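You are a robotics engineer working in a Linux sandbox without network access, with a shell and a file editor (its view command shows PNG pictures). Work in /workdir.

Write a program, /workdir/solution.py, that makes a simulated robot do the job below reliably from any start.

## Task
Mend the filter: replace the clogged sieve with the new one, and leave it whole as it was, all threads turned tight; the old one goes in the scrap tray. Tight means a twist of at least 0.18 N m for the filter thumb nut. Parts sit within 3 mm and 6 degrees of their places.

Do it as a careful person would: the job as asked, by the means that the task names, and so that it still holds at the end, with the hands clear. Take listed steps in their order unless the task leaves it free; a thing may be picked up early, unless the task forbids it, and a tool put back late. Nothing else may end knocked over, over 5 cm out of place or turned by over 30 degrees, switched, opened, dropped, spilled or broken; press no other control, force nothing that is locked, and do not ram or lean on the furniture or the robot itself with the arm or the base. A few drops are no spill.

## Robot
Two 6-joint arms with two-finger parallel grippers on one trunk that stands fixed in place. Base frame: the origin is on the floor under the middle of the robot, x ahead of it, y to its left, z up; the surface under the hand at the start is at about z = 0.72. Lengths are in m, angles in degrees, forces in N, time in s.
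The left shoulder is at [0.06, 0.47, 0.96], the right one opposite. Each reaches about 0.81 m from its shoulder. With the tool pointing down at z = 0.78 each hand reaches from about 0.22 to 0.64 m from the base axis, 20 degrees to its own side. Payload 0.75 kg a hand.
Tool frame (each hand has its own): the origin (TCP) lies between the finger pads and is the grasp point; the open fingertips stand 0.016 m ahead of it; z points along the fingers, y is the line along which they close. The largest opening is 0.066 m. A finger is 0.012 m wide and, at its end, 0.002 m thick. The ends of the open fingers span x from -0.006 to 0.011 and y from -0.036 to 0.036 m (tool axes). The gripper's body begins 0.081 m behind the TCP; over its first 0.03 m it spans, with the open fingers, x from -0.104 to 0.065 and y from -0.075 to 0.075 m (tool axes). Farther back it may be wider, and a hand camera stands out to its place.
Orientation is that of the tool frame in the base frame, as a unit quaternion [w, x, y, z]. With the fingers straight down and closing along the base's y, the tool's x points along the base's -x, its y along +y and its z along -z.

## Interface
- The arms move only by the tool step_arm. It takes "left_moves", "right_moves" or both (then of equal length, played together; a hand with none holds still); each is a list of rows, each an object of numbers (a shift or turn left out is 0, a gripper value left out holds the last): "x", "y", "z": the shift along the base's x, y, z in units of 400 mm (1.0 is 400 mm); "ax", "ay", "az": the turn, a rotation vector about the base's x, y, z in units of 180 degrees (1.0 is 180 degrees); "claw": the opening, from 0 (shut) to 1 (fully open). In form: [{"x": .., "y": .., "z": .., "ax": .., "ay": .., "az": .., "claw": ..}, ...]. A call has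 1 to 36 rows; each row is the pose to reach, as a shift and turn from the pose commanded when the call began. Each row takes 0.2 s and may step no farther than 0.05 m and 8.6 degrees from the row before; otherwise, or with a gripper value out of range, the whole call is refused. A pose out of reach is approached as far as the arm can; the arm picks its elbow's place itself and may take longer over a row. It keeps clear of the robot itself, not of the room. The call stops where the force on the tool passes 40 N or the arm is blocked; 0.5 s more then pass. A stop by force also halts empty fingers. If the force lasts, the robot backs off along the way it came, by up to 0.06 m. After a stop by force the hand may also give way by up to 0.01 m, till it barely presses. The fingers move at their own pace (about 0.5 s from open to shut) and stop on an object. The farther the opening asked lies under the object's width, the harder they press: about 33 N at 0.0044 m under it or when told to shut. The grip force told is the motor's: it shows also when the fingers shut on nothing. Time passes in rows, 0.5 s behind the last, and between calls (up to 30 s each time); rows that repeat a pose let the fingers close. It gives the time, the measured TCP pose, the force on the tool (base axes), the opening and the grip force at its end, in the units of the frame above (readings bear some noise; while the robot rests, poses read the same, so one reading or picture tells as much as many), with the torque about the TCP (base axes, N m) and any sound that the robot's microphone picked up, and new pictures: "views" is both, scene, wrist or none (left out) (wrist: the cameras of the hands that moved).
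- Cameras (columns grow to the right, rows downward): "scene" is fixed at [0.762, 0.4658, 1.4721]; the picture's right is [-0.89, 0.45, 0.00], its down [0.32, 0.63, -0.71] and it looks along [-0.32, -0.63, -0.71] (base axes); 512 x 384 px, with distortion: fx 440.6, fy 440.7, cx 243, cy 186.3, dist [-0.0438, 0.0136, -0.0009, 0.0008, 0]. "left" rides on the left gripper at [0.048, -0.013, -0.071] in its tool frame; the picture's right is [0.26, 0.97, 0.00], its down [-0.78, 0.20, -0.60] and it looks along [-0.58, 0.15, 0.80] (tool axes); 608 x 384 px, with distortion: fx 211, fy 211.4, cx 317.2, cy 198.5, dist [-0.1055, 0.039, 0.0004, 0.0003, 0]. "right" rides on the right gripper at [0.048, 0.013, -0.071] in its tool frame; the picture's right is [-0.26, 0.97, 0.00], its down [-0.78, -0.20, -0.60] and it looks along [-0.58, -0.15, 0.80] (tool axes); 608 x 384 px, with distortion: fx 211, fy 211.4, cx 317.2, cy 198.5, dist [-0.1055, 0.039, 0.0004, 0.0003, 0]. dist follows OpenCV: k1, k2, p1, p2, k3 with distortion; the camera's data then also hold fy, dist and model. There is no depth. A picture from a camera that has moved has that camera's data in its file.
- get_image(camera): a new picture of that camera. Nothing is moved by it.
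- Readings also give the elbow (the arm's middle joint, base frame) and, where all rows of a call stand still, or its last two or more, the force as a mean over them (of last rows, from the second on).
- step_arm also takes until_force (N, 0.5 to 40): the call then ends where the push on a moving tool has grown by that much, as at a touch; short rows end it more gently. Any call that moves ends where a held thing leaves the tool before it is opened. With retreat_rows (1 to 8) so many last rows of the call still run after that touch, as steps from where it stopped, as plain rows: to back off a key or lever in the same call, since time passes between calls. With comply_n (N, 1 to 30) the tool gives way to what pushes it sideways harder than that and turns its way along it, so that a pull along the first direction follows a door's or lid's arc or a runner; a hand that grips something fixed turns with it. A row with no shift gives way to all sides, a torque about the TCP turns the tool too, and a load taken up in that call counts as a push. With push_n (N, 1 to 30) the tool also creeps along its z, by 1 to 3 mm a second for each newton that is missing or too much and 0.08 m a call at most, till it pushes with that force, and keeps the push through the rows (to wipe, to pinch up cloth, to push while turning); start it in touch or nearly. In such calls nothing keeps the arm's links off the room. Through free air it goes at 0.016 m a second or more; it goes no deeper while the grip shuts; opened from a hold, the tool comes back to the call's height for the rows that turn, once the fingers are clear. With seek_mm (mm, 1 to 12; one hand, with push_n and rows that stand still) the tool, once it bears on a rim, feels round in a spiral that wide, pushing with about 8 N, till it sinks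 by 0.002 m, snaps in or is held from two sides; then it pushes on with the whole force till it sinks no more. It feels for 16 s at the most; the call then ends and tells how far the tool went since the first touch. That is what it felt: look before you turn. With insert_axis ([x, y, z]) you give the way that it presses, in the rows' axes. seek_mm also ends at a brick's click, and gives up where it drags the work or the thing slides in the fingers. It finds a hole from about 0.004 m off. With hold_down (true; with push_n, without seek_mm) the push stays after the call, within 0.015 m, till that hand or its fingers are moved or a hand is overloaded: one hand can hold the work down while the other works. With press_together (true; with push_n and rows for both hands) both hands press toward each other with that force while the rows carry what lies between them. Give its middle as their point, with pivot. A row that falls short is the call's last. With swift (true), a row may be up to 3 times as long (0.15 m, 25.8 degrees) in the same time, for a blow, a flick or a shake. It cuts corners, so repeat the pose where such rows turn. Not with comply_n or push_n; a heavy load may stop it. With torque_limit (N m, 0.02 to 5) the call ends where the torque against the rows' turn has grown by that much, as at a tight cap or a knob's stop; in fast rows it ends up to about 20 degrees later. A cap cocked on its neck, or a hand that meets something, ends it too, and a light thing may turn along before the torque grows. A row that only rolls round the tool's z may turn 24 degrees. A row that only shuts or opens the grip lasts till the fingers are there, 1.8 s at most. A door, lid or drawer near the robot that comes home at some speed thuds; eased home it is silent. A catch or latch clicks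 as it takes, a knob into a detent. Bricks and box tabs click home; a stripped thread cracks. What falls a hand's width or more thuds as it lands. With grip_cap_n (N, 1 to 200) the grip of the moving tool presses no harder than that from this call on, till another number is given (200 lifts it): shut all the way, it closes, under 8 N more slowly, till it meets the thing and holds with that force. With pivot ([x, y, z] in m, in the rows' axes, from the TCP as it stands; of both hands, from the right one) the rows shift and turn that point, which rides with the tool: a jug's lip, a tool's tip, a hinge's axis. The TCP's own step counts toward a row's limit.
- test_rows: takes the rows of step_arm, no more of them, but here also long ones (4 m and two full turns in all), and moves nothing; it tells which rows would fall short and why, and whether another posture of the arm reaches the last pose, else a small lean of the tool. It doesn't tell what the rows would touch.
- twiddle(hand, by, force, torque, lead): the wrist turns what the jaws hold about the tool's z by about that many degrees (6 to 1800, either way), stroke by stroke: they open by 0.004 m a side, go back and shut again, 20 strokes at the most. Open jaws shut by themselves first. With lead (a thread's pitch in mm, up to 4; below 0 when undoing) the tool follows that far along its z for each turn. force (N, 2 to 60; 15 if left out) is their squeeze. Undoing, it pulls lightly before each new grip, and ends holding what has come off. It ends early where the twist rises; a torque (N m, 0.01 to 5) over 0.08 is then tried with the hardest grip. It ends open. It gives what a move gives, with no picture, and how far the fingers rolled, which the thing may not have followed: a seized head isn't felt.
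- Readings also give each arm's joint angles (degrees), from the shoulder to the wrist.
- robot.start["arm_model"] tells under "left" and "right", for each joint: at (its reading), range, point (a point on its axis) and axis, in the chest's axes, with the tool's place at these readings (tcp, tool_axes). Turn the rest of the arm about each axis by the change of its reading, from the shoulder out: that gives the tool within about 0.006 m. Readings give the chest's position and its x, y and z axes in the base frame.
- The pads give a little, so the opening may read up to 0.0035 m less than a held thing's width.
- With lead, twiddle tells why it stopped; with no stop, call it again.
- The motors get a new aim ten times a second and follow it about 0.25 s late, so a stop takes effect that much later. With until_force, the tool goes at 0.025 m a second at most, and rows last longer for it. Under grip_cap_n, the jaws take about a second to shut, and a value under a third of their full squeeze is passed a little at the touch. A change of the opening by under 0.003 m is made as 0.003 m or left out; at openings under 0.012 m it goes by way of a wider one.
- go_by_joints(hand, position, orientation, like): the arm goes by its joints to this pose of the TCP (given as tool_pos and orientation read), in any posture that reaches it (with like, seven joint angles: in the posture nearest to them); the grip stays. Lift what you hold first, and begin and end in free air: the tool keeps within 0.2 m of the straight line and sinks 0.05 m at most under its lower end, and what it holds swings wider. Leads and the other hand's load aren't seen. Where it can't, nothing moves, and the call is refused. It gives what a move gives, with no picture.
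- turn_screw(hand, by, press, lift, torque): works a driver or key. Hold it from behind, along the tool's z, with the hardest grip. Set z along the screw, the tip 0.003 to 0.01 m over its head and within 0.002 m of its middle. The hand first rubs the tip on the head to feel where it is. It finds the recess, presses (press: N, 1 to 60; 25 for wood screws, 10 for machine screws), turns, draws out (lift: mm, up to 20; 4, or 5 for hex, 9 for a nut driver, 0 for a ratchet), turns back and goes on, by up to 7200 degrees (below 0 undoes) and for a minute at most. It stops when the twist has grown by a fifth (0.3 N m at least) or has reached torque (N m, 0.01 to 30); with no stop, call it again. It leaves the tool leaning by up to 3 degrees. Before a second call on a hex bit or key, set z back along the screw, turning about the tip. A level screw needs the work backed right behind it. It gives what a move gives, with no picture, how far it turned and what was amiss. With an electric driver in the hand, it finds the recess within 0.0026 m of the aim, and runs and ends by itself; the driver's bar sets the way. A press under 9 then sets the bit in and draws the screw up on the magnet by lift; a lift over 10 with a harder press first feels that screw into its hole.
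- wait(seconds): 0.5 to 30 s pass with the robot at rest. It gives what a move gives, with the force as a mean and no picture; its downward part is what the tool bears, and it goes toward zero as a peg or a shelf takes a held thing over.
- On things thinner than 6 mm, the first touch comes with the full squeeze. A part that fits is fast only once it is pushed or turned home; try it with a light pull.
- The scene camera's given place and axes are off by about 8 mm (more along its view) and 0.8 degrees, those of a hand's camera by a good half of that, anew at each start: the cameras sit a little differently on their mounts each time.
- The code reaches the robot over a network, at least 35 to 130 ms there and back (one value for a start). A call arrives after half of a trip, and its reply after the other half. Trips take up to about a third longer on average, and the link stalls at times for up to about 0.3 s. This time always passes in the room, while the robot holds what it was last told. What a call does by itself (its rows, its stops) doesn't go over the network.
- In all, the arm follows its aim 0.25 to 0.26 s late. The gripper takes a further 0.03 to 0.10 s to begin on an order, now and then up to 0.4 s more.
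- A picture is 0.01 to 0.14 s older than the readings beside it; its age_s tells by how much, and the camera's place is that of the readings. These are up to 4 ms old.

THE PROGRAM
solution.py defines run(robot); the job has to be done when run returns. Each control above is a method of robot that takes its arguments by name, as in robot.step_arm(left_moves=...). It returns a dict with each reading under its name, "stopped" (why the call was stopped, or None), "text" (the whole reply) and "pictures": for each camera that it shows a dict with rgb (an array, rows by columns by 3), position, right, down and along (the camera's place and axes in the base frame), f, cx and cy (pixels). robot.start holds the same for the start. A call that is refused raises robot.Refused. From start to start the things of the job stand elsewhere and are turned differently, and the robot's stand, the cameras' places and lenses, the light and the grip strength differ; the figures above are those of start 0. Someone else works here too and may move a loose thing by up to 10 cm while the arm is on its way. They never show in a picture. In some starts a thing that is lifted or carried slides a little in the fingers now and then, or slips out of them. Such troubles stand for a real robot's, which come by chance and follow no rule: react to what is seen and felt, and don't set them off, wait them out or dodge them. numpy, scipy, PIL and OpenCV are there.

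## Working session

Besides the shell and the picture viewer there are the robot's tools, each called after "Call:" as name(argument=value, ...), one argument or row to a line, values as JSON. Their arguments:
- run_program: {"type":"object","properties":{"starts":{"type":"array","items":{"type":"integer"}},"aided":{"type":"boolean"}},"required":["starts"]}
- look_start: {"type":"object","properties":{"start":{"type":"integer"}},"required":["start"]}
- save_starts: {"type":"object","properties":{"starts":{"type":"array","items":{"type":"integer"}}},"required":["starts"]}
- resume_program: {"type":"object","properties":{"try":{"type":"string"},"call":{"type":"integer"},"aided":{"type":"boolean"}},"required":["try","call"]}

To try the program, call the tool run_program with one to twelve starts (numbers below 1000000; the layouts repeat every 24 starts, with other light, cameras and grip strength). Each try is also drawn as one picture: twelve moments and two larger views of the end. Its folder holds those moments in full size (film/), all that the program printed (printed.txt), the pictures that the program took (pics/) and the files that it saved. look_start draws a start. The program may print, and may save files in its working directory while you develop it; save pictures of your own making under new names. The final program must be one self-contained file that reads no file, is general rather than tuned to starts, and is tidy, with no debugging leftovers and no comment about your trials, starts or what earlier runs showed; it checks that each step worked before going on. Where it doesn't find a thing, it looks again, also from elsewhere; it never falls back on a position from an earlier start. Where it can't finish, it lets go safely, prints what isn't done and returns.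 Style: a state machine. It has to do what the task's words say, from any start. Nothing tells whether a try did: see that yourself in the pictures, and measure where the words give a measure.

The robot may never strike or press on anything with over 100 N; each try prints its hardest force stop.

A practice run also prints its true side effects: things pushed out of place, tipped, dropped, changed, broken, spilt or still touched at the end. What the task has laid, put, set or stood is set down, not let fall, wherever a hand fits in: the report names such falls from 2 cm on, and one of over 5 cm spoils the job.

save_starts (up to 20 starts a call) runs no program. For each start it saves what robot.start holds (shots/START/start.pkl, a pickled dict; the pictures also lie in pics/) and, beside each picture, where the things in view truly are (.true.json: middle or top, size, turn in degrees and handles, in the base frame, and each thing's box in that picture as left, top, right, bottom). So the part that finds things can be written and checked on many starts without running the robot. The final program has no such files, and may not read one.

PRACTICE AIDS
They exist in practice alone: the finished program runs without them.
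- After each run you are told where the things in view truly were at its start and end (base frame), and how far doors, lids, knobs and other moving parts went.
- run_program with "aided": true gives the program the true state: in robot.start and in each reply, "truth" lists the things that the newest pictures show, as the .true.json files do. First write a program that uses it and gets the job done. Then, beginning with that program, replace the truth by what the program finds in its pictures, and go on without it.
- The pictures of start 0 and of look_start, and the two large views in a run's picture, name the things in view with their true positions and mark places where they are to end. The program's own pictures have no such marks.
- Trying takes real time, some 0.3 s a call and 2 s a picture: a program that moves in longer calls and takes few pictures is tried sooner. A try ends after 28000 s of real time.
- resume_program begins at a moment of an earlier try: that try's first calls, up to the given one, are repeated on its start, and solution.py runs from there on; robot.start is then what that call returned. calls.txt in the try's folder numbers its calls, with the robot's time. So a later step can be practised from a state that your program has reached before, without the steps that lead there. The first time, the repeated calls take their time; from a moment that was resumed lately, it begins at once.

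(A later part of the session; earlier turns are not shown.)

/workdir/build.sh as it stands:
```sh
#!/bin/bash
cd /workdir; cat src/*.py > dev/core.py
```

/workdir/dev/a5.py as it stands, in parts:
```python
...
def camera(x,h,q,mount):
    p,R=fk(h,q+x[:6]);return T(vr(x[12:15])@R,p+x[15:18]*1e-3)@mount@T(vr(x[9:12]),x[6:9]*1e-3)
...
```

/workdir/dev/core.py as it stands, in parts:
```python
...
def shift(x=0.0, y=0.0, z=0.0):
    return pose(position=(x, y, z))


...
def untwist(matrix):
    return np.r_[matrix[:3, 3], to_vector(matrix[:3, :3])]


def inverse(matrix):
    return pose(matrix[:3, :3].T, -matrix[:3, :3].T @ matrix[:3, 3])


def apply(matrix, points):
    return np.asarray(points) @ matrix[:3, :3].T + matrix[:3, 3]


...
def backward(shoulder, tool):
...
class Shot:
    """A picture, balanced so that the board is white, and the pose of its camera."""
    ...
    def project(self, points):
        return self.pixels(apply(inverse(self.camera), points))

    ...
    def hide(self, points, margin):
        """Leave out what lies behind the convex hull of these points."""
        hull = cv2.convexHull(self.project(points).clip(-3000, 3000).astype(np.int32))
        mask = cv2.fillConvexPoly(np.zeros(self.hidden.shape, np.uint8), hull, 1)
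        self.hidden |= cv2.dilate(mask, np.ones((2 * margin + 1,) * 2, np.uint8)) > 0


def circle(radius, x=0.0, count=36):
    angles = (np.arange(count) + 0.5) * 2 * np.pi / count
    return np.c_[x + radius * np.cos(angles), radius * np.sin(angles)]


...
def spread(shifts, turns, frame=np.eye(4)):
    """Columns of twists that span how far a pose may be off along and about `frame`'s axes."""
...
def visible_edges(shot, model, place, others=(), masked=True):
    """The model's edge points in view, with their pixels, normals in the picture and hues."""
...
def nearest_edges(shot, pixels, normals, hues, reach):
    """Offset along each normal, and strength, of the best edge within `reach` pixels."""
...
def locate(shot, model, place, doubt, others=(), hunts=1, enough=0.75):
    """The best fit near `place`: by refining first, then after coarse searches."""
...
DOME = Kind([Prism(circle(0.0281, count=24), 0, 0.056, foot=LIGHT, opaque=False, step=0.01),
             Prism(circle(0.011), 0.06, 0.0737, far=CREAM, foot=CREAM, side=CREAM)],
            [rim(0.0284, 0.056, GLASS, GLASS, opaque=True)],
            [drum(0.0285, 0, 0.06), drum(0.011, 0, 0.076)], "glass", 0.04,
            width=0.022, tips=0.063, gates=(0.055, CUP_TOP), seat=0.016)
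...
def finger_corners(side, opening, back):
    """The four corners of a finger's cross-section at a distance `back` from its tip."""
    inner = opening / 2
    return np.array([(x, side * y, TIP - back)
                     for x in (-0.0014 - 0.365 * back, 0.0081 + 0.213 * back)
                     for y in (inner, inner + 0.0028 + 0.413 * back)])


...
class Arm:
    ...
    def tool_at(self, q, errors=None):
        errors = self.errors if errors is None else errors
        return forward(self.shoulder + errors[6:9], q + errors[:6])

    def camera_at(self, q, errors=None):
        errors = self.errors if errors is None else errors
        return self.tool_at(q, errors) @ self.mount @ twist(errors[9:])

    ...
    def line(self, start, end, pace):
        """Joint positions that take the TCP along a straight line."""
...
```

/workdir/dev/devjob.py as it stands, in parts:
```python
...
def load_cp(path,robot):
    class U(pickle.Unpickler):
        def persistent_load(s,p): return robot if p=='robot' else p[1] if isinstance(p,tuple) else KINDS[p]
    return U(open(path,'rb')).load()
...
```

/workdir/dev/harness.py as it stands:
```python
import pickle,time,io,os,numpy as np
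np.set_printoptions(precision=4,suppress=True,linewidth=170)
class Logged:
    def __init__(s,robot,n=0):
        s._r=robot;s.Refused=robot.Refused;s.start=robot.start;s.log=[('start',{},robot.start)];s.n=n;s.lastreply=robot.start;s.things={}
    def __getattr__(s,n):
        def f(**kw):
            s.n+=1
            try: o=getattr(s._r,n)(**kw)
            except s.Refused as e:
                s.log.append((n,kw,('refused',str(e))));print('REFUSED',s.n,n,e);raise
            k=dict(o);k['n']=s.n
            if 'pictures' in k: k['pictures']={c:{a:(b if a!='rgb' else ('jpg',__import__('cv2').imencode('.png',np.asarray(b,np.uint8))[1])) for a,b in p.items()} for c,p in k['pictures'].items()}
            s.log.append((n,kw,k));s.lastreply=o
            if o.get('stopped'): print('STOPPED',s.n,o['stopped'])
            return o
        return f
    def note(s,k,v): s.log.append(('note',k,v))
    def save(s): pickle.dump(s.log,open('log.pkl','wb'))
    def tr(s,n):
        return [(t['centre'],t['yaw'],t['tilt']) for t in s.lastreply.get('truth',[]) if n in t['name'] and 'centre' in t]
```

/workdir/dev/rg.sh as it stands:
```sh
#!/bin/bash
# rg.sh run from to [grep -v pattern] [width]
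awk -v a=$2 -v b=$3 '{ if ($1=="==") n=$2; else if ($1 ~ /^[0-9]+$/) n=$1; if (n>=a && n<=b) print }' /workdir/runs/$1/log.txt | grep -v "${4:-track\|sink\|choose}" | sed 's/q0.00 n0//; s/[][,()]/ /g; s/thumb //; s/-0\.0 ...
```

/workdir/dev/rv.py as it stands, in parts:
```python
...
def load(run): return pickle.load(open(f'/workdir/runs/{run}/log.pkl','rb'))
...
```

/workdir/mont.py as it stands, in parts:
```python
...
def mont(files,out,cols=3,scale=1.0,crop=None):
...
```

```bash
cd /workdir; grep "^==" runs/045_start21/log.txt | grep -v choose | head -14; dev/rg.sh 045_start21 300 385 "choose" 150 | tail -75
```

```text
== 0 t0 find_filter  [0s]
== 0 t0 survey  [1s]
== 33 t0 unscrew thumb nut +0.06 [7s]
== 149 t0 set_down thumb nut +0.06 [8s]
== 165 t0 unscrew thumb nut -0.06 [9s]
== 322 t0 set_down thumb nut -0.06 [11s]
== 336 t0 take clamp bar +0.00 [11s]
== 357 t0 set_down clamp bar +0.00 [12s]
== 373 t0 take filter dome +0.00 [13s]
== 389 t0 set_down filter dome +0.00 [13s]
== 398 t539 recover filter dome +0.00 [14s]
== 401 t542 set_down filter dome +0.00 [14s]
== 410 t551 recover filter dome +0.00 [15s]
== 413 t554 set_down filter dome +0.00 [15s]
 300 l track q0.56 n154 0.3 1.1 0.6 | 0 -0.3 -0.3 o40.3 F -6.7 6.6 0.1 Mz 0.1 0.511 0.061 0.83 89.0 0 
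 300 l nut 6.8 q0.80 n66 0 -0.3 0.9 | -0.1 0 0 o40.3 F -6.7 6.6 0.1 Mz 0.1 0.511 0.061 0.83 89.0 0 
 312 l grasped 1.9 askew 0 -1.9 0 3.2 | 0.2 1.5 0 o25.6 F -7.8 7.7 1.9 Mz 0.05 0.511 0.061 0.83 89.0 0 
 313 l step 112 high -3.3 aim 2.0 exc 0.2 rise 7.00 o26.6 F 9.2 -7.5 0.5 Mz -0.11 0.511 0.061 0.83 140.0 0 
 314 l step 60 high -2.8 aim 3.7 exc 0.2 rise 7.18 o26.6 F -9.5 6.5 -5.6 Mz -0.18 0.511 0.06 0.831 -166.0 0 
 315 l step 7 high -3.0 aim 5.5 exc -0.1 rise 7.36 o25.6 F 2.9 -2.8 -3.3 Mz -0.15 0.51 0.06 0.831 -115.0 0 
 316 l step -45 high -2.6 aim 6.0 exc -0.3 rise 7.54 o25.9 F 13.3 -11.7 0.7 Mz -0.09 0.51 0.06 0.831 -64.0 3 
 317 l step -98 high -2.5 aim 6.0 exc -0.5 rise 7.73 o25.9 F 3.4 -2.2 -1.6 Mz -0.08 0.51 0.061 0.832 -10.0 9 
 318 l step -150 high -3.3 aim 6.0 exc -0.5 rise 7.91 o25.6 F 7.9 -6.6 -2.5 Mz -0.1 0.51 0.061 0.832 44.0 7 
 318 l rolled -1.6 1.9 2.9 | 1.0 0.7 1.2 o25.6 F 7.9 -6.6 -2.5 Mz -0.1 0.51 0.061 0.832 44.0 7 
 320 l pull 5.0 o25.0 F 1.6 -1.5 -5.7 Mz 0.03 0.509 0.061 0.838 44.0 5 
 322 l hold q0.61 n45 1.5 1.2 0.6 | -0.2 0.2 0 o25.0 F 0.7 -1.7 -5.3 Mz -0.01 0.509 0.061 0.846 44.0 5 
== 322 t0 set_down nut -0.06 11s 
 326 l hold q0.63 n44 -0.6 0.1 0.6 | -0.1 0.3 0 o25.0 F 0.1 -2.3 3.7 Mz 0.05 0.36 -0.012 0.826 -60.0 7 
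 328 l hold q0.74 n44 -0.3 0 0.2 | -0.1 0.5 0 o25.0 F 0.2 0.1 3.0 Mz 0.07 0.36 -0.013 0.77 -59.0 7 
 sink z22.3 -2.2 -0.3 -2.5 -8.3 12.5 4.0 
 sink z20.4 -2.9 0. -2.4 -8.2 12.3 3.8 
 sink z20.4 -2.8 0.1 -0.4 -10.9 14.9 4.9 
 sink z20.4 -2.6 0.2 1.6 -11.5 17.0 8.8 
 333 l rests 1.5 o25.0 F -11.5 17.0 8.8 Mz 0.2 0.359 -0.01 0.736 -60.0 7 
 336 l recognise nut q0.87 n66 -0.5 -1.9 -0.6 | 0 0 0.1 o44.8 F 2.3 -3.4 -5.3 Mz -0.06 0.358 -0.011 0.735 -60.0 0 
== 336 t0 take clamp bar +0.00 11s 
 339 l track q0.82 n222 -0.2 2.6 0.7 | 0.1 0.1 -0.9 o49.9 F -15.1 11.2 -0.1 Mz 0.11 0.505 0.12 0.81 -85.0 0 
 339 l examine clamp bar q0.94 n111 -0.4 0 0.6 | 0 0.1 0 o49.9 F -15.1 11.2 -0.1 Mz 0.11 0.505 0.12 0.81 -85.0 0 
 341 l track q0.85 n203 0.4 -0.2 0.7 | 0.1 0 0 o49.9 F 1.1 -1.3 4.0 Mz 0.09 0.505 0.12 0.81 -85.0 0 
 341 l examine clamp bar q0.93 n108 0.1 0 0.6 | 0 0 0 o49.9 F 1.1 -1.3 4.0 Mz 0.09 0.505 0.12 0.81 -85.0 0 
 353 l track q0.84 n192 -0.2 0.2 0.8 | 0.1 0 -0.1 o49.9 F -0.6 0.6 0.8 Mz 0.13 0.505 0.12 0.81 -85.0 0 
 353 l examine clamp bar q0.93 n108 0.2 0 0.8 | -0.1 0.1 0 o49.9 F -0.6 0.6 0.8 Mz 0.13 0.505 0.12 0.81 -85.0 0 
 355 l pull 7.9 o31.4 F 15.0 -11.2 -2.5 Mz 0.06 0.505 0.119 0.818 -85.0 0 
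 357 l hold q0.90 n99 -0.2 0 0.9 | 0 0.2 0.1 o31.4 F 0.8 -1.3 -5.8 Mz 0 0.504 0.121 0.844 -85.0 0 
== 357 t0 set_down clamp bar +0.00 12s 
 361 l hold q0.93 n99 0 0 -0.1 | 0 0 0.0 o31.4 F 0.7 -1.1 3.0 Mz -0.13 0.38 0.122 0.824 -91.0 0 
 363 l hold q0.93 n99 0 0.0 0 | 0 0.0 0 o31.4 F 0.2 -2.2 2.8 Mz -0.05 0.38 0.123 0.769 -91.0 0 
 363 l recognise nut q0.74 n54 -3.3 0.4 -0.1 | -0.1 0 0 o31.4 F 0.2 -2.2 2.8 Mz -0.05 0.38 0.123 0.769 -91.0 0 
 sink z24.8 -1.5 0. -1.5 -6.5 7.1 3.1 
 sink z23.7 -1.6 0. -0.8 -5.8 7.2 3.8 
 sink z22.3 -1.5 0.1 -0.4 -4.6 5.9 2.1 
 sink z20.5 -1.2 -0.2 -0.4 -6.6 6.7 3.6 
 sink z20.0 -1.1 -0.1 1. -7.3 8.5 6.7 
 sink z20.0 -0.9 -0.1 2.8 -9.3 9.2 9.2 
 370 l rests 0.2 o31.4 F -9.3 9.2 9.2 Mz -0.06 0.379 0.123 0.734 -91.0 0 
 373 l recognise clamp bar q0.96 n125 -0.4 0 0.4 | 0 -0.1 0 o50.6 F -0.6 0.3 -6.5 Mz 0.01 0.379 0.123 0.734 -91.0 0 
== 373 t0 take filter dome +0.00 13s 
 376 l track q0.69 n192 -0.2 0.3 0.4 | 0.1 0.1 0.2 o40.3 F -14.6 10.2 -0.1 Mz -0.11 0.505 0.12 0.782 -85.0 0 
 376 l examine filter dome q0.77 n101 0.2 0.2 0.4 | 0.2 -0.1 0 o40.3 F -14.6 10.2 -0.1 Mz -0.11 0.505 0.12 0.782 -85.0 0 
 378 l track q0.69 n173 0 -0.4 0.5 | 0 0.1 -0.1 o40.3 F 0 1.1 3.2 Mz -0.09 0.505 0.12 0.782 -85.0 0 
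 378 l examine filter dome q0.78 n93 0.3 0.5 0.5 | 0.4 -0.2 0 o40.3 F 0 1.1 3.2 Mz -0.09 0.505 0.12 0.782 -85.0 0 
 385 l track q0.64 n157 -0.3 0 0.6 | -0.1 0 0.1 o40.3 F 8.9 -6.7 -0.2 Mz -0.03 0.505 0.12 0.782 -85.0 0 
 385 l examine filter dome q0.75 n88 0.5 0.5 0.7 | 0.3 -0.4 0 o40.3 F 8.9 -6.7 -0.2 Mz -0.03 0.505 0.12 0.782 -85.0 0 
```

```bash
cd /workdir; dev/rg.sh 045_start21 386 412 "choose" 150; cat dev/vfit.py; cat src/20_vision.py
```

```text
 387 l pull 6.1 o20.2 F 1.3 -0.7 -6.5 Mz 0.03 0.504 0.12 0.789 -85.0 1 
 389 l hold q0.61 n55 -1.5 -0.1 1.0 | -0.1 0.9 0 o20.2 F 0.9 -0.1 -5.4 Mz 0.08 0.505 0.121 0.829 -85.0 0 
== 389 t0 set_down filter dome +0.00 13s 
 393 l hold q0.24 n56 -0.6 -0.1 -0.5 | 0 -0.3 0 o20.2 F 1.2 -1.6 3.0 Mz 0.08 0.446 0.27 0.849 -64.0 1 
 393 l hold q0.70 n59 0.9 0.7 -6.2 | 0.6 -0.9 0 o20.2 F 1.2 -1.6 3.0 Mz 0.08 0.446 0.27 0.849 -64.0 1 
 393 l recognise new sieve q0.94 n115 -2.3 -3.3 -0.4 | 0.1 0 0.1 o20.2 F 1.2 -1.6 3.0 Mz 0.08 0.446 0.27 0.849 -64.0 1 
 395 l hold q0.25 n56 -1.0 0 -0.5 | 0 0 0 o20.2 F 0.7 -0.8 2.5 Mz -0.05 0.446 0.272 0.793 -64.0 1 
 395 l hold q0.72 n60 -0.7 0.4 -6.2 | 0.2 0.7 0 o20.2 F 0.7 -0.8 2.5 Mz -0.05 0.446 0.272 0.793 -64.0 1 
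 395 l recognise new sieve q0.90 n115 -2.6 -3.3 -0.2 | 0 -0.2 0.3 o20.2 F 0.7 -0.8 2.5 Mz -0.05 0.446 0.272 0.793 -64.0 1 
 sink z85.5 0. -0.1 0.9 2.2 0.3 5.2 
 sink z85.4 0.3 -0. 2.6 -0.6 1.1 7.2 
 398 l rests 7.3 o20.2 F -0.6 1.1 7.2 Mz 0 0.446 0.272 0.766 -64.0 1 
Setback: something is in the way of the filter dome
== 398 t539 recover filter dome +0.00 14s 
RECOVER filter dome 0.0202 0.4529 0.2758 0.8134 
== 401 t542 set_down filter dome +0.00 14s 
 405 l hold q0.23 n56 -0.9 0 -0.5 | 0 -0.1 0 o20.2 F -5.5 2.2 0.3 Mz 0.08 0.448 0.27 0.849 -64.0 0 
 405 l hold q0.64 n59 -0.2 0.3 -5.8 | 0.2 0.1 -0.1 o20.2 F -5.5 2.2 0.3 Mz 0.08 0.448 0.27 0.849 -64.0 0 
 405 l recognise new sieve q0.91 n114 -2.8 -3.2 -0.3 | 0 0 0.4 o20.2 F -5.5 2.2 0.3 Mz 0.08 0.448 0.27 0.849 -64.0 0 
 407 l hold q0.26 n57 -0.6 0 -0.5 | 0 -0.4 0 o20.2 F 1.3 -0.1 3.1 Mz 0.05 0.445 0.272 0.794 -64.0 1 
 407 l hold q0.71 n59 -1.3 0.4 -6.0 | 0.3 1.1 0 o20.2 F 1.3 -0.1 3.1 Mz 0.05 0.445 0.272 0.794 -64.0 1 
 407 l recognise new sieve q0.91 n115 -2.3 -3.4 -0.3 | 0.1 -0.1 0.4 o20.2 F 1.3 -0.1 3.1 Mz 0.05 0.445 0.272 0.794 -64.0 1 
 sink z85.1 -0.3 0.1 0.8 -1.4 0.4 4.3 
 sink z85.1 -0.1 0.2 2.6 -3.0 2.3 8.5 
 410 l rests 7.0 o20.2 F -3.0 2.3 8.5 Mz 0.02 0.445 0.272 0.766 -64.0 0 
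Setback: something is in the way of the filter dome
== 410 t551 recover filter dome +0.00 15s 
RECOVER filter dome 0.0202 0.4514 0.2761 0.8131 
import sys;sys.path.insert(0,'/workdir/dev')
from rv import *
f=fits(sys.argv[1],lambda f:f['text'].startswith(sys.argv[2]) and f['n']==int(sys.argv[3]))[0]
s=shot(f);im=cv2.resize(bgr(f),None,fx=2,fy=2,interpolation=cv2.INTER_CUBIC)
for a in visible_edges(s,model(f),f['pose'])[1]: cv2.circle(im,(int((a[0]+.5)*2),int((a[1]+.5)*2)),1,(0,255,0),-1)
cv2.imwrite('tmp/o.png',im)


# --------------------------------------------------------------------------------------
# Vision: edge models of the things are fitted to the pictures.
# --------------------------------------------------------------------------------------

RED, CYAN, BLUE, YELLOW, OCHRE, DARK, LIGHT, CREAM, GLASS = range(9)
HUES = np.array([(1, -0.5, -0.5), (-1, 0.5, 0.5), (-0.5, -0.5, 1), (0.5, 0.5, -1), (0, 1.2, -1.2),
                 (-0.33, -0.33, -0.33), (0.33, 0.33, 0.33), (1.5, 0, -0.6), (-1.5, 0, 0.9)],
                np.float32)


class Shot:
    """A picture, balanced so that the board is white, and the pose of its camera."""

    def __init__(self, picture):
        self.focal = np.array([picture["f"], picture.get("fy", picture["f"])])
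        self.centre = np.array([picture["cx"], picture["cy"]])
        self.dist = np.array(picture.get("dist", np.zeros(5)), float)
        left, _, right = np.linalg.svd(
            np.array([picture["right"], picture["down"], picture["along"]]).T)
        self.camera = pose(left @ right, picture["position"])
        rgb = np.asarray(picture["rgb"], np.float32)
        smooth = cv2.blur(rgb, (5, 5)).reshape(-1, 3)
        grey = smooth[smooth.min(1) >= 0.72 * smooth.max(1)]
        level = grey.sum(1)
        low, high = np.percentile(level, [75, 96])
        white = np.median(grey[(level >= low) & (level <= high)], axis=0)
        self.image = cv2.GaussianBlur(rgb / np.maximum(white, 40), (0, 0), 0.6)
        self.size = np.array(self.image.shape[1::-1])
        self.hidden = np.zeros(self.image.shape[:2], bool)
        self._slopes = {}

    def pixels(self, points):
        """Pixels of points given in the camera's frame."""
        x = points[..., :2] / np.maximum(points[..., 2:], 1e-3)
        a, b = x[..., :1], x[..., 1:]
        r = a * a + b * b
        k1, k2, p1, p2, k3 = self.dist
        skew = np.concatenate([2 * p1 * a * b + p2 * (r + 2 * a * a),
                               p1 * (r + 2 * b * b) + 2 * p2 * a * b], -1)
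        return (x * (1 + r * (k1 + r * (k2 + r * k3))) + skew) * self.focal + self.centre

    def project(self, points):
        return self.pixels(apply(inverse(self.camera), points))

    def on_plane(self, pixels, height):
        """Where the rays through the pixels meet a level plane."""
        pixels = np.asarray(pixels, float)
        ray = np.concatenate([(pixels - self.centre) / self.focal,
                              np.ones(pixels.shape[:-1] + (1,))], -1)
        for _ in range(15):
            ray[..., :2] += 0.8 * (pixels - self.pixels(ray)) / self.focal
        ray = ray @ self.camera[:3, :3].T
        eye = self.camera[:3, 3]
        return eye + ray * (height - eye[2]) / np.minimum(ray[..., 2:], -1e-3)

    def index(self, pixels):
        """Rows, columns and whether each pixel is in plain view."""
        inside = ((pixels > 3) & (pixels < self.size - 4)).all(-1)
        cell = np.clip(pixels + 0.5, 0, self.size - 1).astype(int)
        return cell[..., 1], cell[..., 0], inside & ~self.hidden[cell[..., 1], cell[..., 0]]

    def colours(self, pixels):
        pixels = np.clip(pixels, -1e4, 1e4).astype(np.float32)
        return cv2.remap(self.image, pixels[..., 0], pixels[..., 1], cv2.INTER_CUBIC,
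                         borderMode=cv2.BORDER_REPLICATE)

    def slopes(self, blur):
        """Slopes of each hue, scaled so that they equal the contrast of a step."""
        if blur not in self._slopes:
            hues = cv2.GaussianBlur(self.image, (0, 0), blur) @ HUES.T
            hues *= 2.5 * float(np.hypot(blur, 1.2))
            self._slopes[blur] = np.gradient(hues, axis=1), np.gradient(hues, axis=0)
        return self._slopes[blur]

    def hide(self, points, margin):
        """Leave out what lies behind the convex hull of these points."""
        hull = cv2.convexHull(self.project(points).clip(-3000, 3000).astype(np.int32))
        mask = cv2.fillConvexPoly(np.zeros(self.hidden.shape, np.uint8), hull, 1)
        self.hidden |= cv2.dilate(mask, np.ones((2 * margin + 1,) * 2, np.uint8)) > 0


def circle(radius, x=0.0, count=36):
    angles = (np.arange(count) + 0.5) * 2 * np.pi / count
    return np.c_[x + radius * np.cos(angles), radius * np.sin(angles)]


def oblong(half_x, half_y, radius, count=4):
    corners = [(1, 1), (-1, 1), (-1, -1), (1, -1)]
    return np.array([(sx * (half_x - radius) + radius * np.cos(angle),
                      sy * (half_y - radius) + radius * np.sin(angle))
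                     for k, (sx, sy) in enumerate(corners)
                     for angle in (np.linspace(0, 1, count) + k) * np.pi / 2])


class Prism:
    """An upright convex solid. `far`, `near`, `foot` and `side` give the hue that falls off
    outwards across the far and near top edge, the near bottom edge and the outline's sides."""

    def __init__(self, outline, bottom, top, far=None, near=None, foot=None, side=None,
                 opaque=True, step=0.003):
        self.outline, self.bottom, self.top, self.step = outline, bottom, top, step
        self.far, self.near, self.foot, self.side, self.opaque = far, near, foot, side, opaque
        sides = np.roll(outline, -1, 0) - outline
        self.along = np.c_[unit(sides), np.zeros(len(sides))]
        self.out = np.cross(self.along, UP)
        counts = np.maximum(1, np.round(np.linalg.norm(sides, axis=1) / step)).astype(int)
        self.face = np.repeat(np.arange(len(sides)), counts)
        parts = np.concatenate([(np.arange(n) + 0.5) / n for n in counts])
        self.rim = outline[self.face] + sides[self.face] * parts[:, None]
        self.normals = np.r_[self.out, [UP, -UP]]
        self.offsets = np.r_[(self.out[:, :2] * outline).sum(1), top, -bottom]

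    def edges(self, eye):
        """Points, tangents, outward directions and hue of each edge as seen from `eye`."""
        facing = self.out @ eye > self.offsets[:-2]
        front = facing[self.face]
        for chosen, height, hue in ((~front, self.top, self.far), (front, self.top, self.near),
                                    (front, self.bottom, self.foot)):
            if hue is not None and chosen.any():
                face = self.face[chosen]
                yield (np.c_[self.rim[chosen], np.full(len(face), height)],
                       self.along[face], self.out[face], hue)
        if self.side is not None:
            heights = np.arange(self.bottom + self.step / 2, self.top, self.step)
            ones = np.ones((len(heights), 1))
            for k in np.nonzero(facing != np.roll(facing, 1))[0]:
                yield (np.c_[ones * self.outline[k], heights], ones * UP,
                       ones * unit(self.out[k] + self.out[k - 1]), self.side)

    def covers(self, eye, points, grow=0.0):
        """Whether the solid stands between the eye and each point."""
        rays = points - eye
        rates = rays @ self.normals.T
        times = (self.offsets + grow - self.normals @ eye) / np.where(rates == 0, 1e-12, rates)
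        end = 1 - 0.0015 / np.linalg.norm(rays, axis=1)
        return (np.where(rates < 0, times, 0).max(1)
                < np.minimum(np.where(rates >= 0, times, 1).min(1), end))

    def distance(self, points):
        return (points @ self.normals.T - self.offsets).max(-1)


class Line:
    """A straight edge that is always in view."""
    opaque = False

    def __init__(self, start, end, outward, hue, count):
        ones = np.ones((count, 1))
        self.edge = (np.linspace(start, end, count), ones * unit(np.subtract(end, start)),
                     ones * outward, hue)

    def edges(self, eye):
        yield self.edge


@dataclass
class Fit:
    pose: np.ndarray
    quality: float          # the share of the model's edge that was found, 0 to 1
    count: int              # edge points in view
    information: np.ndarray  # inverse covariance of a twist in the model's frame


def spread(shifts, turns, frame=np.eye(4)):
    """Columns of twists that span how far a pose may be off along and about `frame`'s axes."""
    columns = np.zeros((6, 6))
    columns[:3, :3] = frame[:3, :3] * shifts
    columns[3:, 3:] = frame[:3, :3] * turns
    columns[:3, 3:] = np.cross(frame[:3, 3], np.radians(columns[3:, 3:]).T).T
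    return columns


def visible_edges(shot, model, place, others=(), masked=True):
    """The model's edge points in view, with their pixels, normals in the picture and hues."""
    seen = inverse(shot.camera) @ place
    eye = inverse(seen)[:3, 3]
    pieces = []
    for solid in model:
        for points, along, out, hue in solid.edges(eye):
            free = np.ones(len(points), bool)
            for other in model:
                if other is not solid and other.opaque and solid.opaque:
                    free &= ~other.covers(eye, points + 0.0005 * out)
            pieces.append((points[free], along[free], out[free], np.full(free.sum(), hue)))
    if not pieces:
        return np.zeros((0, 3)), np.zeros((0, 2)), np.zeros((0, 2)), np.zeros(0, int)
    points, along, out, hues = (np.concatenate(piece) for piece in zip(*pieces))
    pixels = shot.pixels(apply(seen, points))
    normals = unit(shot.pixels(apply(seen, points + 1e-4 * along)) - pixels) @ [[0, -1], [1, 0]]
    outward = shot.pixels(apply(seen, points + 1e-4 * out)) - pixels
    normals *= np.sign((outward * normals).sum(1))[:, None]
    free = apply(seen, points)[:, 2] > 0.02
    if masked:
        free &= shot.index(pixels)[2]
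    for solids, where in others:
        into = inverse(where) @ place
        for solid in solids:
            if solid.opaque:
                free &= ~solid.covers(apply(into, eye), apply(into, points), 0.001)
    return points[free], pixels[free], normals[free], hues[free]


def nearest_edges(shot, pixels, normals, hues, reach):
    """Offset along each normal, and strength, of the best edge within `reach` pixels."""
    steps = np.arange(-reach - 1, reach + 1.01, 0.5)
    profile = (shot.colours(pixels[:, None] + normals[:, None] * steps[:, None])
               * HUES[hues][:, None]).sum(2)
    fall = profile[:, :-2] - profile[:, 2:]
    before, middle, after, steps = fall[:, :-2], fall[:, 1:-1], fall[:, 2:], steps[2:-2]
    peaks = np.where((middle >= before) & (middle >= after), np.maximum(middle, 0), 0)
    best = (np.sqrt(peaks) * np.exp(-0.5 * (steps / reach) ** 2)).argmax(1)
    at = np.arange(len(pixels)), best
    curve = np.minimum(before[at] - 2 * middle[at] + after[at], -1e-6)
    return steps[best] + 0.5 * np.clip(0.5 * (before[at] - after[at]) / curve, -1, 1), peaks[at]


def hunt(shot, model, place, doubt, others=(), seed=0, size=500):
    """A coarse search over the poses that `doubt` allows; returns their coefficients."""
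    random = np.random.default_rng(seed)
    points, _, normals, hues = visible_edges(shot, model, place, others, masked=False)
    if len(points) < 8:
        return np.zeros(6)
    some = random.permutation(len(points))[:160]
    points, normals, hues = points[some], normals[some], hues[some]
    seen = inverse(shot.camera) @ place
    trials = random.normal(size=(4 * size, 6))
    trials[0] = 0
    for blur, jitter in ((4, 0.15), (4, 0.1), (2.5, 0.08), (2.5, 0.05), (2.5, 0.04),
                         (1.2, 0.03), (1.2, 0.02), (1.2, 0.0)):
        twists = trials @ doubt.T
        moved = points @ from_vector(twists[:, 3:]).transpose(0, 2, 1) + twists[:, None, :3]
        rows, columns, free = shot.index(shot.pixels(apply(seen, moved)))
        right, down = shot.slopes(blur)
        fall = -(right[rows, columns, hues] * normals[:, 0]
                 + down[rows, columns, hues] * normals[:, 1])
        scores = np.where(free, np.tanh(fall / 0.15), 0.2).mean(1) - 0.004 * (trials ** 2).sum(1)
        elite = trials[np.argsort(-scores)[:size // 12]]
        a, b, c = elite[random.integers(len(elite), size=(3, size))]
        trials = a + 0.5 * (b - c) + jitter * random.normal(size=(size, 6))
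        trials[:len(elite)] = elite
    return trials[0]


def refine(shot, model, place, doubt, others=(), start=np.zeros(6), reaches=(6, 4, 3, 3, 3)):
    """Pull the model's edges onto the picture's, within what `doubt` allows."""
    state = np.array(start, float)
    for reach in reaches:
        current = place @ twist(doubt @ state)
        points, pixels, normals, hues = visible_edges(shot, model, current, others)
        if len(points) < 8:
            return Fit(current, 0.0, len(points), np.zeros((6, 6)))
        offsets, strength = nearest_edges(shot, pixels, normals, hues, reach)
        rates = np.stack([((shot.project(apply(current @ twist(step), points)) - pixels)
                           * normals).sum(1) / step.sum()
                          for step in np.diag([1e-5] * 3 + [1e-3] * 3)], 1)
        trust = np.clip(strength / 0.06, 0, 1) * (strength > 0.012)
        scaled, change = rates @ doubt, np.zeros(6)
        for _ in range(6):
            weights = trust / (1 + ((offsets - scaled @ change) / (0.25 * reach)) ** 2) ** 2
            change = np.linalg.solve(scaled.T @ (scaled * weights[:, None]) + np.eye(6),
                                     scaled.T @ (weights * offsets) - state)
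        state += change
    misses = offsets - scaled @ change
    quality = (np.clip(strength / 0.04, 0, 1) * np.exp(-0.5 * (misses / 0.8) ** 2)).mean()
    return Fit(place @ twist(doubt @ state), float(quality), len(points),
               rates.T @ (rates * weights[:, None]))


def locate(shot, model, place, doubt, others=(), hunts=1, enough=0.75):
    """The best fit near `place`: by refining first, then after coarse searches."""
    best = refine(shot, model, place, doubt, others)
    for seed in range(hunts):
        if best.quality >= enough and best.count >= 30:
            break
        fit = refine(shot, model, place, doubt, others,
                     hunt(shot, model, place, doubt, others, seed))
        best = max(best, fit, key=lambda f: f.quality * min(f.count, 30))
    return best


# --------------------------------------------------------------------------------------
# Search: the pictures' colours are laid out on a level plane and matched with outlines.
# --------------------------------------------------------------------------------------

def ramp(values, low, high):
    return np.clip((values - low) / (high - low), 0, 1)


def likeness(colours, name):
    """How much each colour is like the named one, from 0 to 1."""
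    level = colours.mean(-1)
    r, g, b = np.moveaxis(colours, -1, 0) / (3 * level + 0.15)
    if name == "red":
        return ramp(r - np.maximum(g, b), 0.1, 0.2) * ramp(g - b, 0.14, 0.08)
    if name == "yellow":
        return ramp(np.minimum(r, g) - b, 0.1, 0.18) * ramp(r - g, 0.16, 0.1)
    if name == "brown":
        return ramp(g - b, 0.03, 0.07) * ramp(r - g, 0.03, 0.07) * ramp(level, 0.7, 0.55)
    if name == "blue":
        return ramp(b - g, 0.12, 0.2)
    if name == "table":
        return ramp(b - r, 0.07, 0.14)
    if name == "glass":
        return ramp(g - r, 0.012, 0.035) * ramp(b - r, 0.15, 0.11) * ramp(level, 0.45, 0.6)
    neutral = ramp(np.ptp([r, g, b], axis=0), 0.1, 0.05)
    if name == "black":
        return ramp(level, 0.5, 0.35) * neutral
    return ramp(level, 0.5, 0.7) * neutral


class Plan:
    """A square grid of cells round a point, seen from above."""

    def __init__(self, middle, half, cell):
        self.cell = cell
        steps = np.arange(-half, half + cell / 2, cell)
        self.xy = np.asarray(middle)[:2] + np.stack(np.meshgrid(steps, steps), -1)

    def paint(self, shots, height, name):
        """Likeness to a colour of what the pictures show at each cell, and where they show it."""
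        total, count = np.zeros((2,) + self.xy.shape[:2], np.float32)
        points = np.concatenate([self.xy, np.full(total.shape + (1,), height)], -1)
        for shot in shots:
            seen = apply(inverse(shot.camera), points)
            pixels = shot.pixels(seen).clip(-1e4, 1e4)
            shown = shot.index(pixels)[2] & (seen[..., 2] > 0.02)
            total += shown * likeness(shot.colours(pixels).clip(0), name)
            count += shown
        return total / np.maximum(count, 1), count > 0

    def peaks(self, scores, yaws, height, count, apart=0.02):
        """The best poses, with their scores, in a stack of one score map for each yaw."""
        best, which, found = np.max(scores, 0), np.argmax(scores, 0), []
        for _ in range(count):
            at = np.unravel_index(best.argmax(), best.shape)
            found.append((float(best[at]), pose(rot_z(yaws[which[at]]), (*self.xy[at], height))))
            best[np.linalg.norm(self.xy - self.xy[at], axis=-1) < apart] = -9
        return found

    def match(self, inside, outside, block, band, yaws):
        """Score maps for a block's outline, with `inside` in it and `outside` in a band round it."""
        half = self.cell * np.ceil((np.hypot(block.half_x, block.half_y) + band) / self.cell)
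        xy = Plan((0, 0), half, self.cell).xy
        scores = []
        for yaw in yaws:
            gap = block.level_gap(xy @ rot_z(yaw)[:2, :2])
            masks = (gap < 0) & (gap > -3 * band), (gap > 0) & (gap < band)
            scores.append(sum(cv2.filter2D(evidence.astype(np.float32), -1, mask / mask.sum(),
                                           borderType=cv2.BORDER_CONSTANT)
                              for evidence, mask in zip((inside, outside), masks)) / 2)
        return np.array(scores)
```

```bash
cd /workdir; ls runs/045_start0/pics | grep -E "^(5[56][0-9]|36[0-9])_.*png"; ls runs/045_start21/pics | grep -E "^(38[5-9]|39[0-9])_.*png"; cat mont.py
```

```text
366_right.png
560_right.png
565_right.png
569_right.png
397_left.png
import cv2,numpy as np,sys,os
def mont(files,out,cols=3,scale=1.0,crop=None):
    ims=[]
    for f in files:
        im=cv2.imread(f) if isinstance(f,str) else f
        if crop: im=im[crop[1]:crop[3],crop[0]:crop[2]]
        im=cv2.resize(im,None,fx=scale,fy=scale,interpolation=cv2.INTER_CUBIC if scale>1 else cv2.INTER_AREA)
        if isinstance(f,str): cv2.putText(im,os.path.basename(f)[:-4],(4,14),0,0.5,(0,255,0),1)
        ims.append(im)
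    h=max(i.shape[0] for i in ims);w=max(i.shape[1] for i in ims)
    ims=[cv2.copyMakeBorder(i,0,h-i.shape[0],0,w-i.shape[1],0) for i in ims]
    while len(ims)%cols: ims.append(np.zeros_like(ims[0]))
    cv2.imwrite(out,np.vstack([np.hstack(ims[i:i+cols]) for i in range(0,len(ims),cols)]))
if __name__=='__main__':
    mont(sys.argv[4:],sys.argv[1],int(sys.argv[2]),float(sys.argv[3]))
```

```bash
cd /workdir; python mont.py tmp/o.png 2 1.3 runs/045_start0/pics/560_right.png runs/045_start0/pics/565_right.png runs/045_start0/pics/366_right.png runs/045_start21/pics/397_left.png; cat dev/rv.py
```

```text
import sys,pickle;sys.path.insert(0,'/workdir/dev');sys.path.insert(0,'/workdir')
from core import *
import core
from mont import mont
np.set_printoptions(precision=2,suppress=True,linewidth=170)
def load(run): return pickle.load(open(f'/workdir/runs/{run}/log.pkl','rb'))
def pic(p):
    p=dict(p)
    if isinstance(p['rgb'],tuple): p['rgb']=cv2.imdecode(p['rgb'][1],cv2.IMREAD_COLOR)
    return p
def fits(run,keep=lambda f:True):
    out=[];p=None;truth=None
    for name,kw,o in load(run):
        if name=='get_image': p=o['pictures'][kw['camera']];truth=o.get('truth')
        if name=='note' and kw=='fit' and keep(o): out.append(dict(o,pic=p,truth=truth))
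    return out
def shot(f,masked=True):
    s=Shot(pic(f['pic']));s.camera=f['camera']
    if masked:
        for side in(-1,1): s.hide(apply(f['tool'],np.concatenate([finger_corners(side,f['opening'],b) for b in(0,.03,.06)])),4)
    return s
KN={'scrap tray':'TRAY','clogged sieve':'OLD_SIEVE','new sieve':'NEW_SIEVE','baffle ring':'RING','filter dome':'DOME','clamp bar':'BAR','thumb nut':'NUT'}
def kind(f): return getattr(core,KN[f['part']])
def model(f): return f['model'] if f['model'] is not None else kind(f).model+kind(f).holes
def bgr(f): return np.ascontiguousarray(pic(f['pic'])['rgb'][...,::-1])
def crop(f,mod=None,place=None,half=80,scale=3,dots=True,at=(0,0,.02),label=None):
    s=shot(f);mod=model(f) if mod is None else mod;place=f['pose'] if place is None else place
    im=cv2.resize(bgr(f),None,fx=scale,fy=scale,interpolation=cv2.INTER_CUBIC)
    if dots:
        for a in visible_edges(s,mod,place)[1]: cv2.circle(im,(int((a[0]+.5)*scale),int((a[1]+.5)*scale)),1,(0,255,0),-1)
    c=np.clip(s.project(apply(place,at)).astype(int),half,s.size-half)
    im=im[(c[1]-half)*scale:(c[1]+half)*scale,(c[0]-half)*scale:(c[0]+half)*scale].copy()
    cv2.putText(im,label or '%s %d q%.2f'%(f['text'],f['n'],f['quality']),(4,14),0,.5,(0,255,255),1);return im
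def dump(run,a,b,side='right',what=('nut',)):
    for name,kw,o in load(run):
        if isinstance(o,dict) and a<=o.get('n',-1)<=b and side+'_tool_pos' in o and name!='note':
            rows=kw.get(side+'_moves') or [{}]
            tr=[(t['centre'],t['yaw'],t['tilt']) for t in o.get('truth',[]) if any(w in t['name'] for w in what) and 'centre' in t]
            print(o['n'],name[:4],len(rows),o[side+'_tool_pos'],'q',o[side+'_joint angles'][-1],'o',o[side+'_opening'],'g',o[side+'_grip_force'],'F',o[side+'_contact_force'],'Mz',o[side+'_moment'][2],o['stopped'] or '',str(tr).replace(' ',''))
```

View /workdir/tmp/o.png

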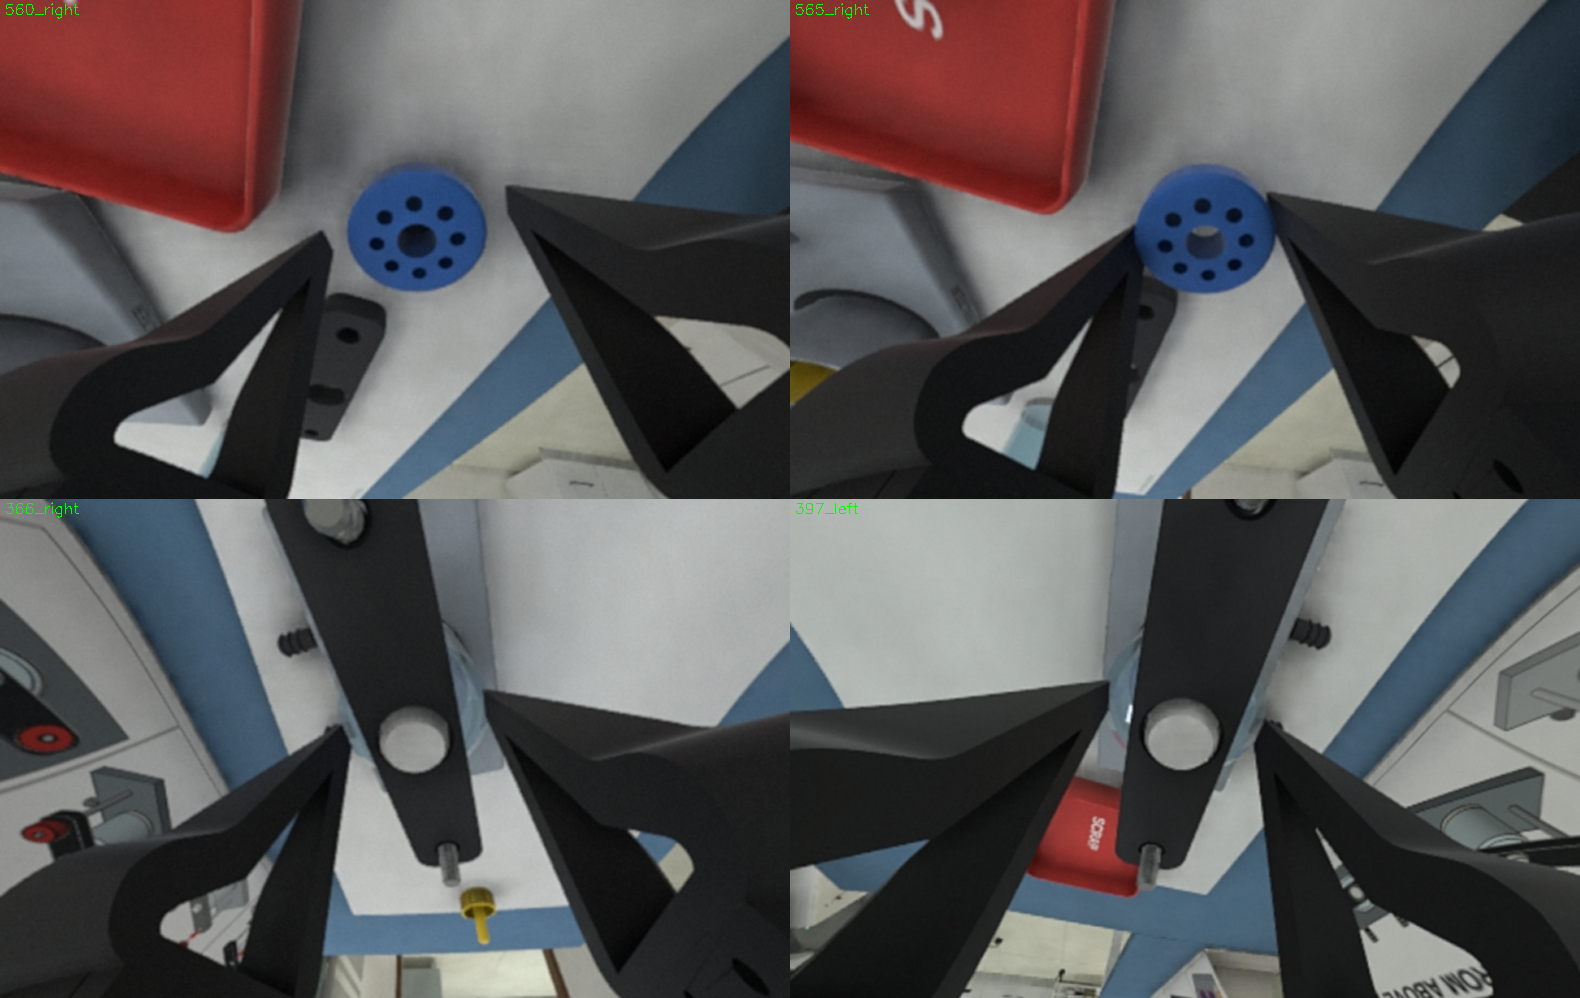

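```bash
cd /workdir; sed -n '556,566p' runs/045_start0/calls.txt; ls runs/045_start0/pics | grep png | sort -n | awk -F_ '$1>560 && $1<680' | tr '\n' ' '; echo; grep -n get_image runs/045_start0/calls.txt | awk -F: '{n++; if ($1>=556 && $1<=570) print n, $0}'
```

```text
556 716.7 s get_image
557 717.8 s step_arm
558 717.9 s get_image
559 719.2 s step_arm
560 719.9 s step_arm
561 720.7 s step_arm
562 721.5 s step_arm
563 721.6 s get_image
564 721.9 s get_image
565 722.8 s step_arm
566 728.0 s step_arm
565_right.png 569_right.png 583_right.png 602_right.png 606_right.png 609_right.png 614_right.png 615_scene.png 619_left.png 622_right.png 625_right.png 629_right.png 630_scene.png 634_left.png 637_right.png 639_right.png 650_right.png 651_scene.png 655_left.png 658_right.png 663_right.png 668_right.png 669_scene.png 673_left.png 676_right.png 
83 556:556 716.7 s get_image
84 558:558 717.9 s get_image
85 563:563 721.6 s get_image
86 564:564 721.9 s get_image
87 568:568 732.6 s get_image
```

```bash
cd /workdir; python mont.py tmp/o.png 2 1.0 runs/045_start0/pics/606_right.png runs/045_start0/pics/609_right.png runs/045_start0/pics/614_right.png runs/045_start0/pics/619_left.png
```

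```text
(no output)
```

View /workdir/tmp/o.png

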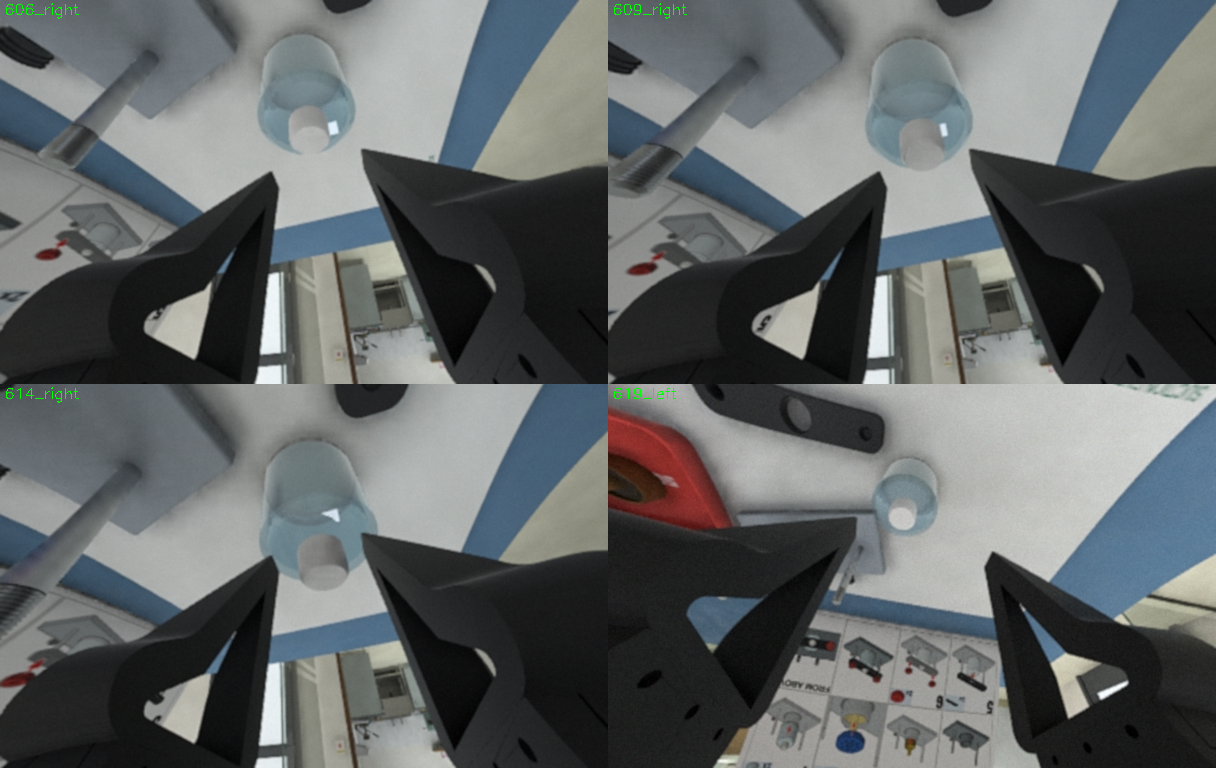

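```bash
cd /workdir; ./build.sh; cat runs/045_start0/pics/614_right.json | head -c 600; echo; cat > dev/ov.py <<'EOF'
import sys,json;sys.path.insert(0,'/workdir/dev')
from rv import *
from devjob import load_cp
def pshot(run,name,arm,opening):
    p=json.load(open(f'/workdir/runs/{run}/pics/{name}.json'));p['rgb']=cv2.imread(f'/workdir/runs/{run}/pics/{name}.png')[...,::-1]
    s=Shot(p);q=backward(arm.shoulder,s.camera@inverse(arm.mount));s.camera=arm.camera_at(q);tool=arm.tool_at(q)
    for side in(-1,1): s.hide(apply(tool,np.concatenate([finger_corners(side,opening,b) for b in(0,.03,.06)])),4)
    return s,p,tool
def draw(s,rgb,mod,place,at=(0,0,.04),half=90,scale=4,label=''):
    im=cv2.resize(np.ascontiguousarray(rgb[...,::-1]),None,fx=scale,fy=scale,interpolation=cv2.INTER_CUBIC)
    pts,px,nr,hu=visible_edges(s,mod,place);off,st=nearest_edges(s,px,nr,hu,3)
    for a,n,o,t in zip(px,nr,off,st):
        c=(0,255,0) if t>.04 else (0,255,255) if t>.02 else (0,0,255)
        P=lambda a:(int((a[0]+.5)*scale),int((a[1]+.5)*scale))
        cv2.circle(im,P(a),1,c,-1);cv2.line(im,P(a),P(a+n*o),c,1)
    c=np.clip(s.project(apply(place,at)).astype(int),half,s.size-half)
    im=im[(c[1]-half)*scale:(c[1]+half)*scale,(c[0]-half)*scale:(c[0]+half)*scale].copy()
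    cv2.putText(im,label,(4,14),0,.5,(0,255,255),1);return im
if __name__=='__main__':
    d,_=load_cp('/workdir/runs/045_start0/cp/0552_take.pkl',None);arm=d['arms'][1];ims=[]
    for n in('609_right','614_right'):
        s,p,tool=pshot('045_start0',n,arm,.041);g=d['scene'].dome.pose
        f=locate(s,DOME.model+DOME.holes,g,spread([.004,.004,.001],[.5,.5,3],shift(z=.063)))
        print(f.quality,untwist(inverse(g)@f.pose)*1e3)
        ims.append(draw(s,p['rgb'],DOME.model+DOME.holes,f.pose))
    mont(ims,'tmp/o.png',2)
EOF
python dev/ov.py
```

```text
{"position": [0.4266, -0.014, 0.8565], "right": [-0.5248, 0.8465, 0.0897], "down": [0.4989, 0.2206, 0.8381], "along": [0.6896, 0.4847, -0.5381], "f": 211.0, "cx": 317.2, "cy": 198.5, "fy": 211.4, "dist": [-0.1055, 0.039, 0.0004, 0.0003, 0], "model": "radial", "age_s": 0.04}
0.5852098227112614 [  -1.5401    0.2483    1.5401 -278.6435   62.3691 -414.7867]
0.3253777705219315 [   0.6188    0.1676    0.7308   -3.1035 -214.8825 -122.6367]
```

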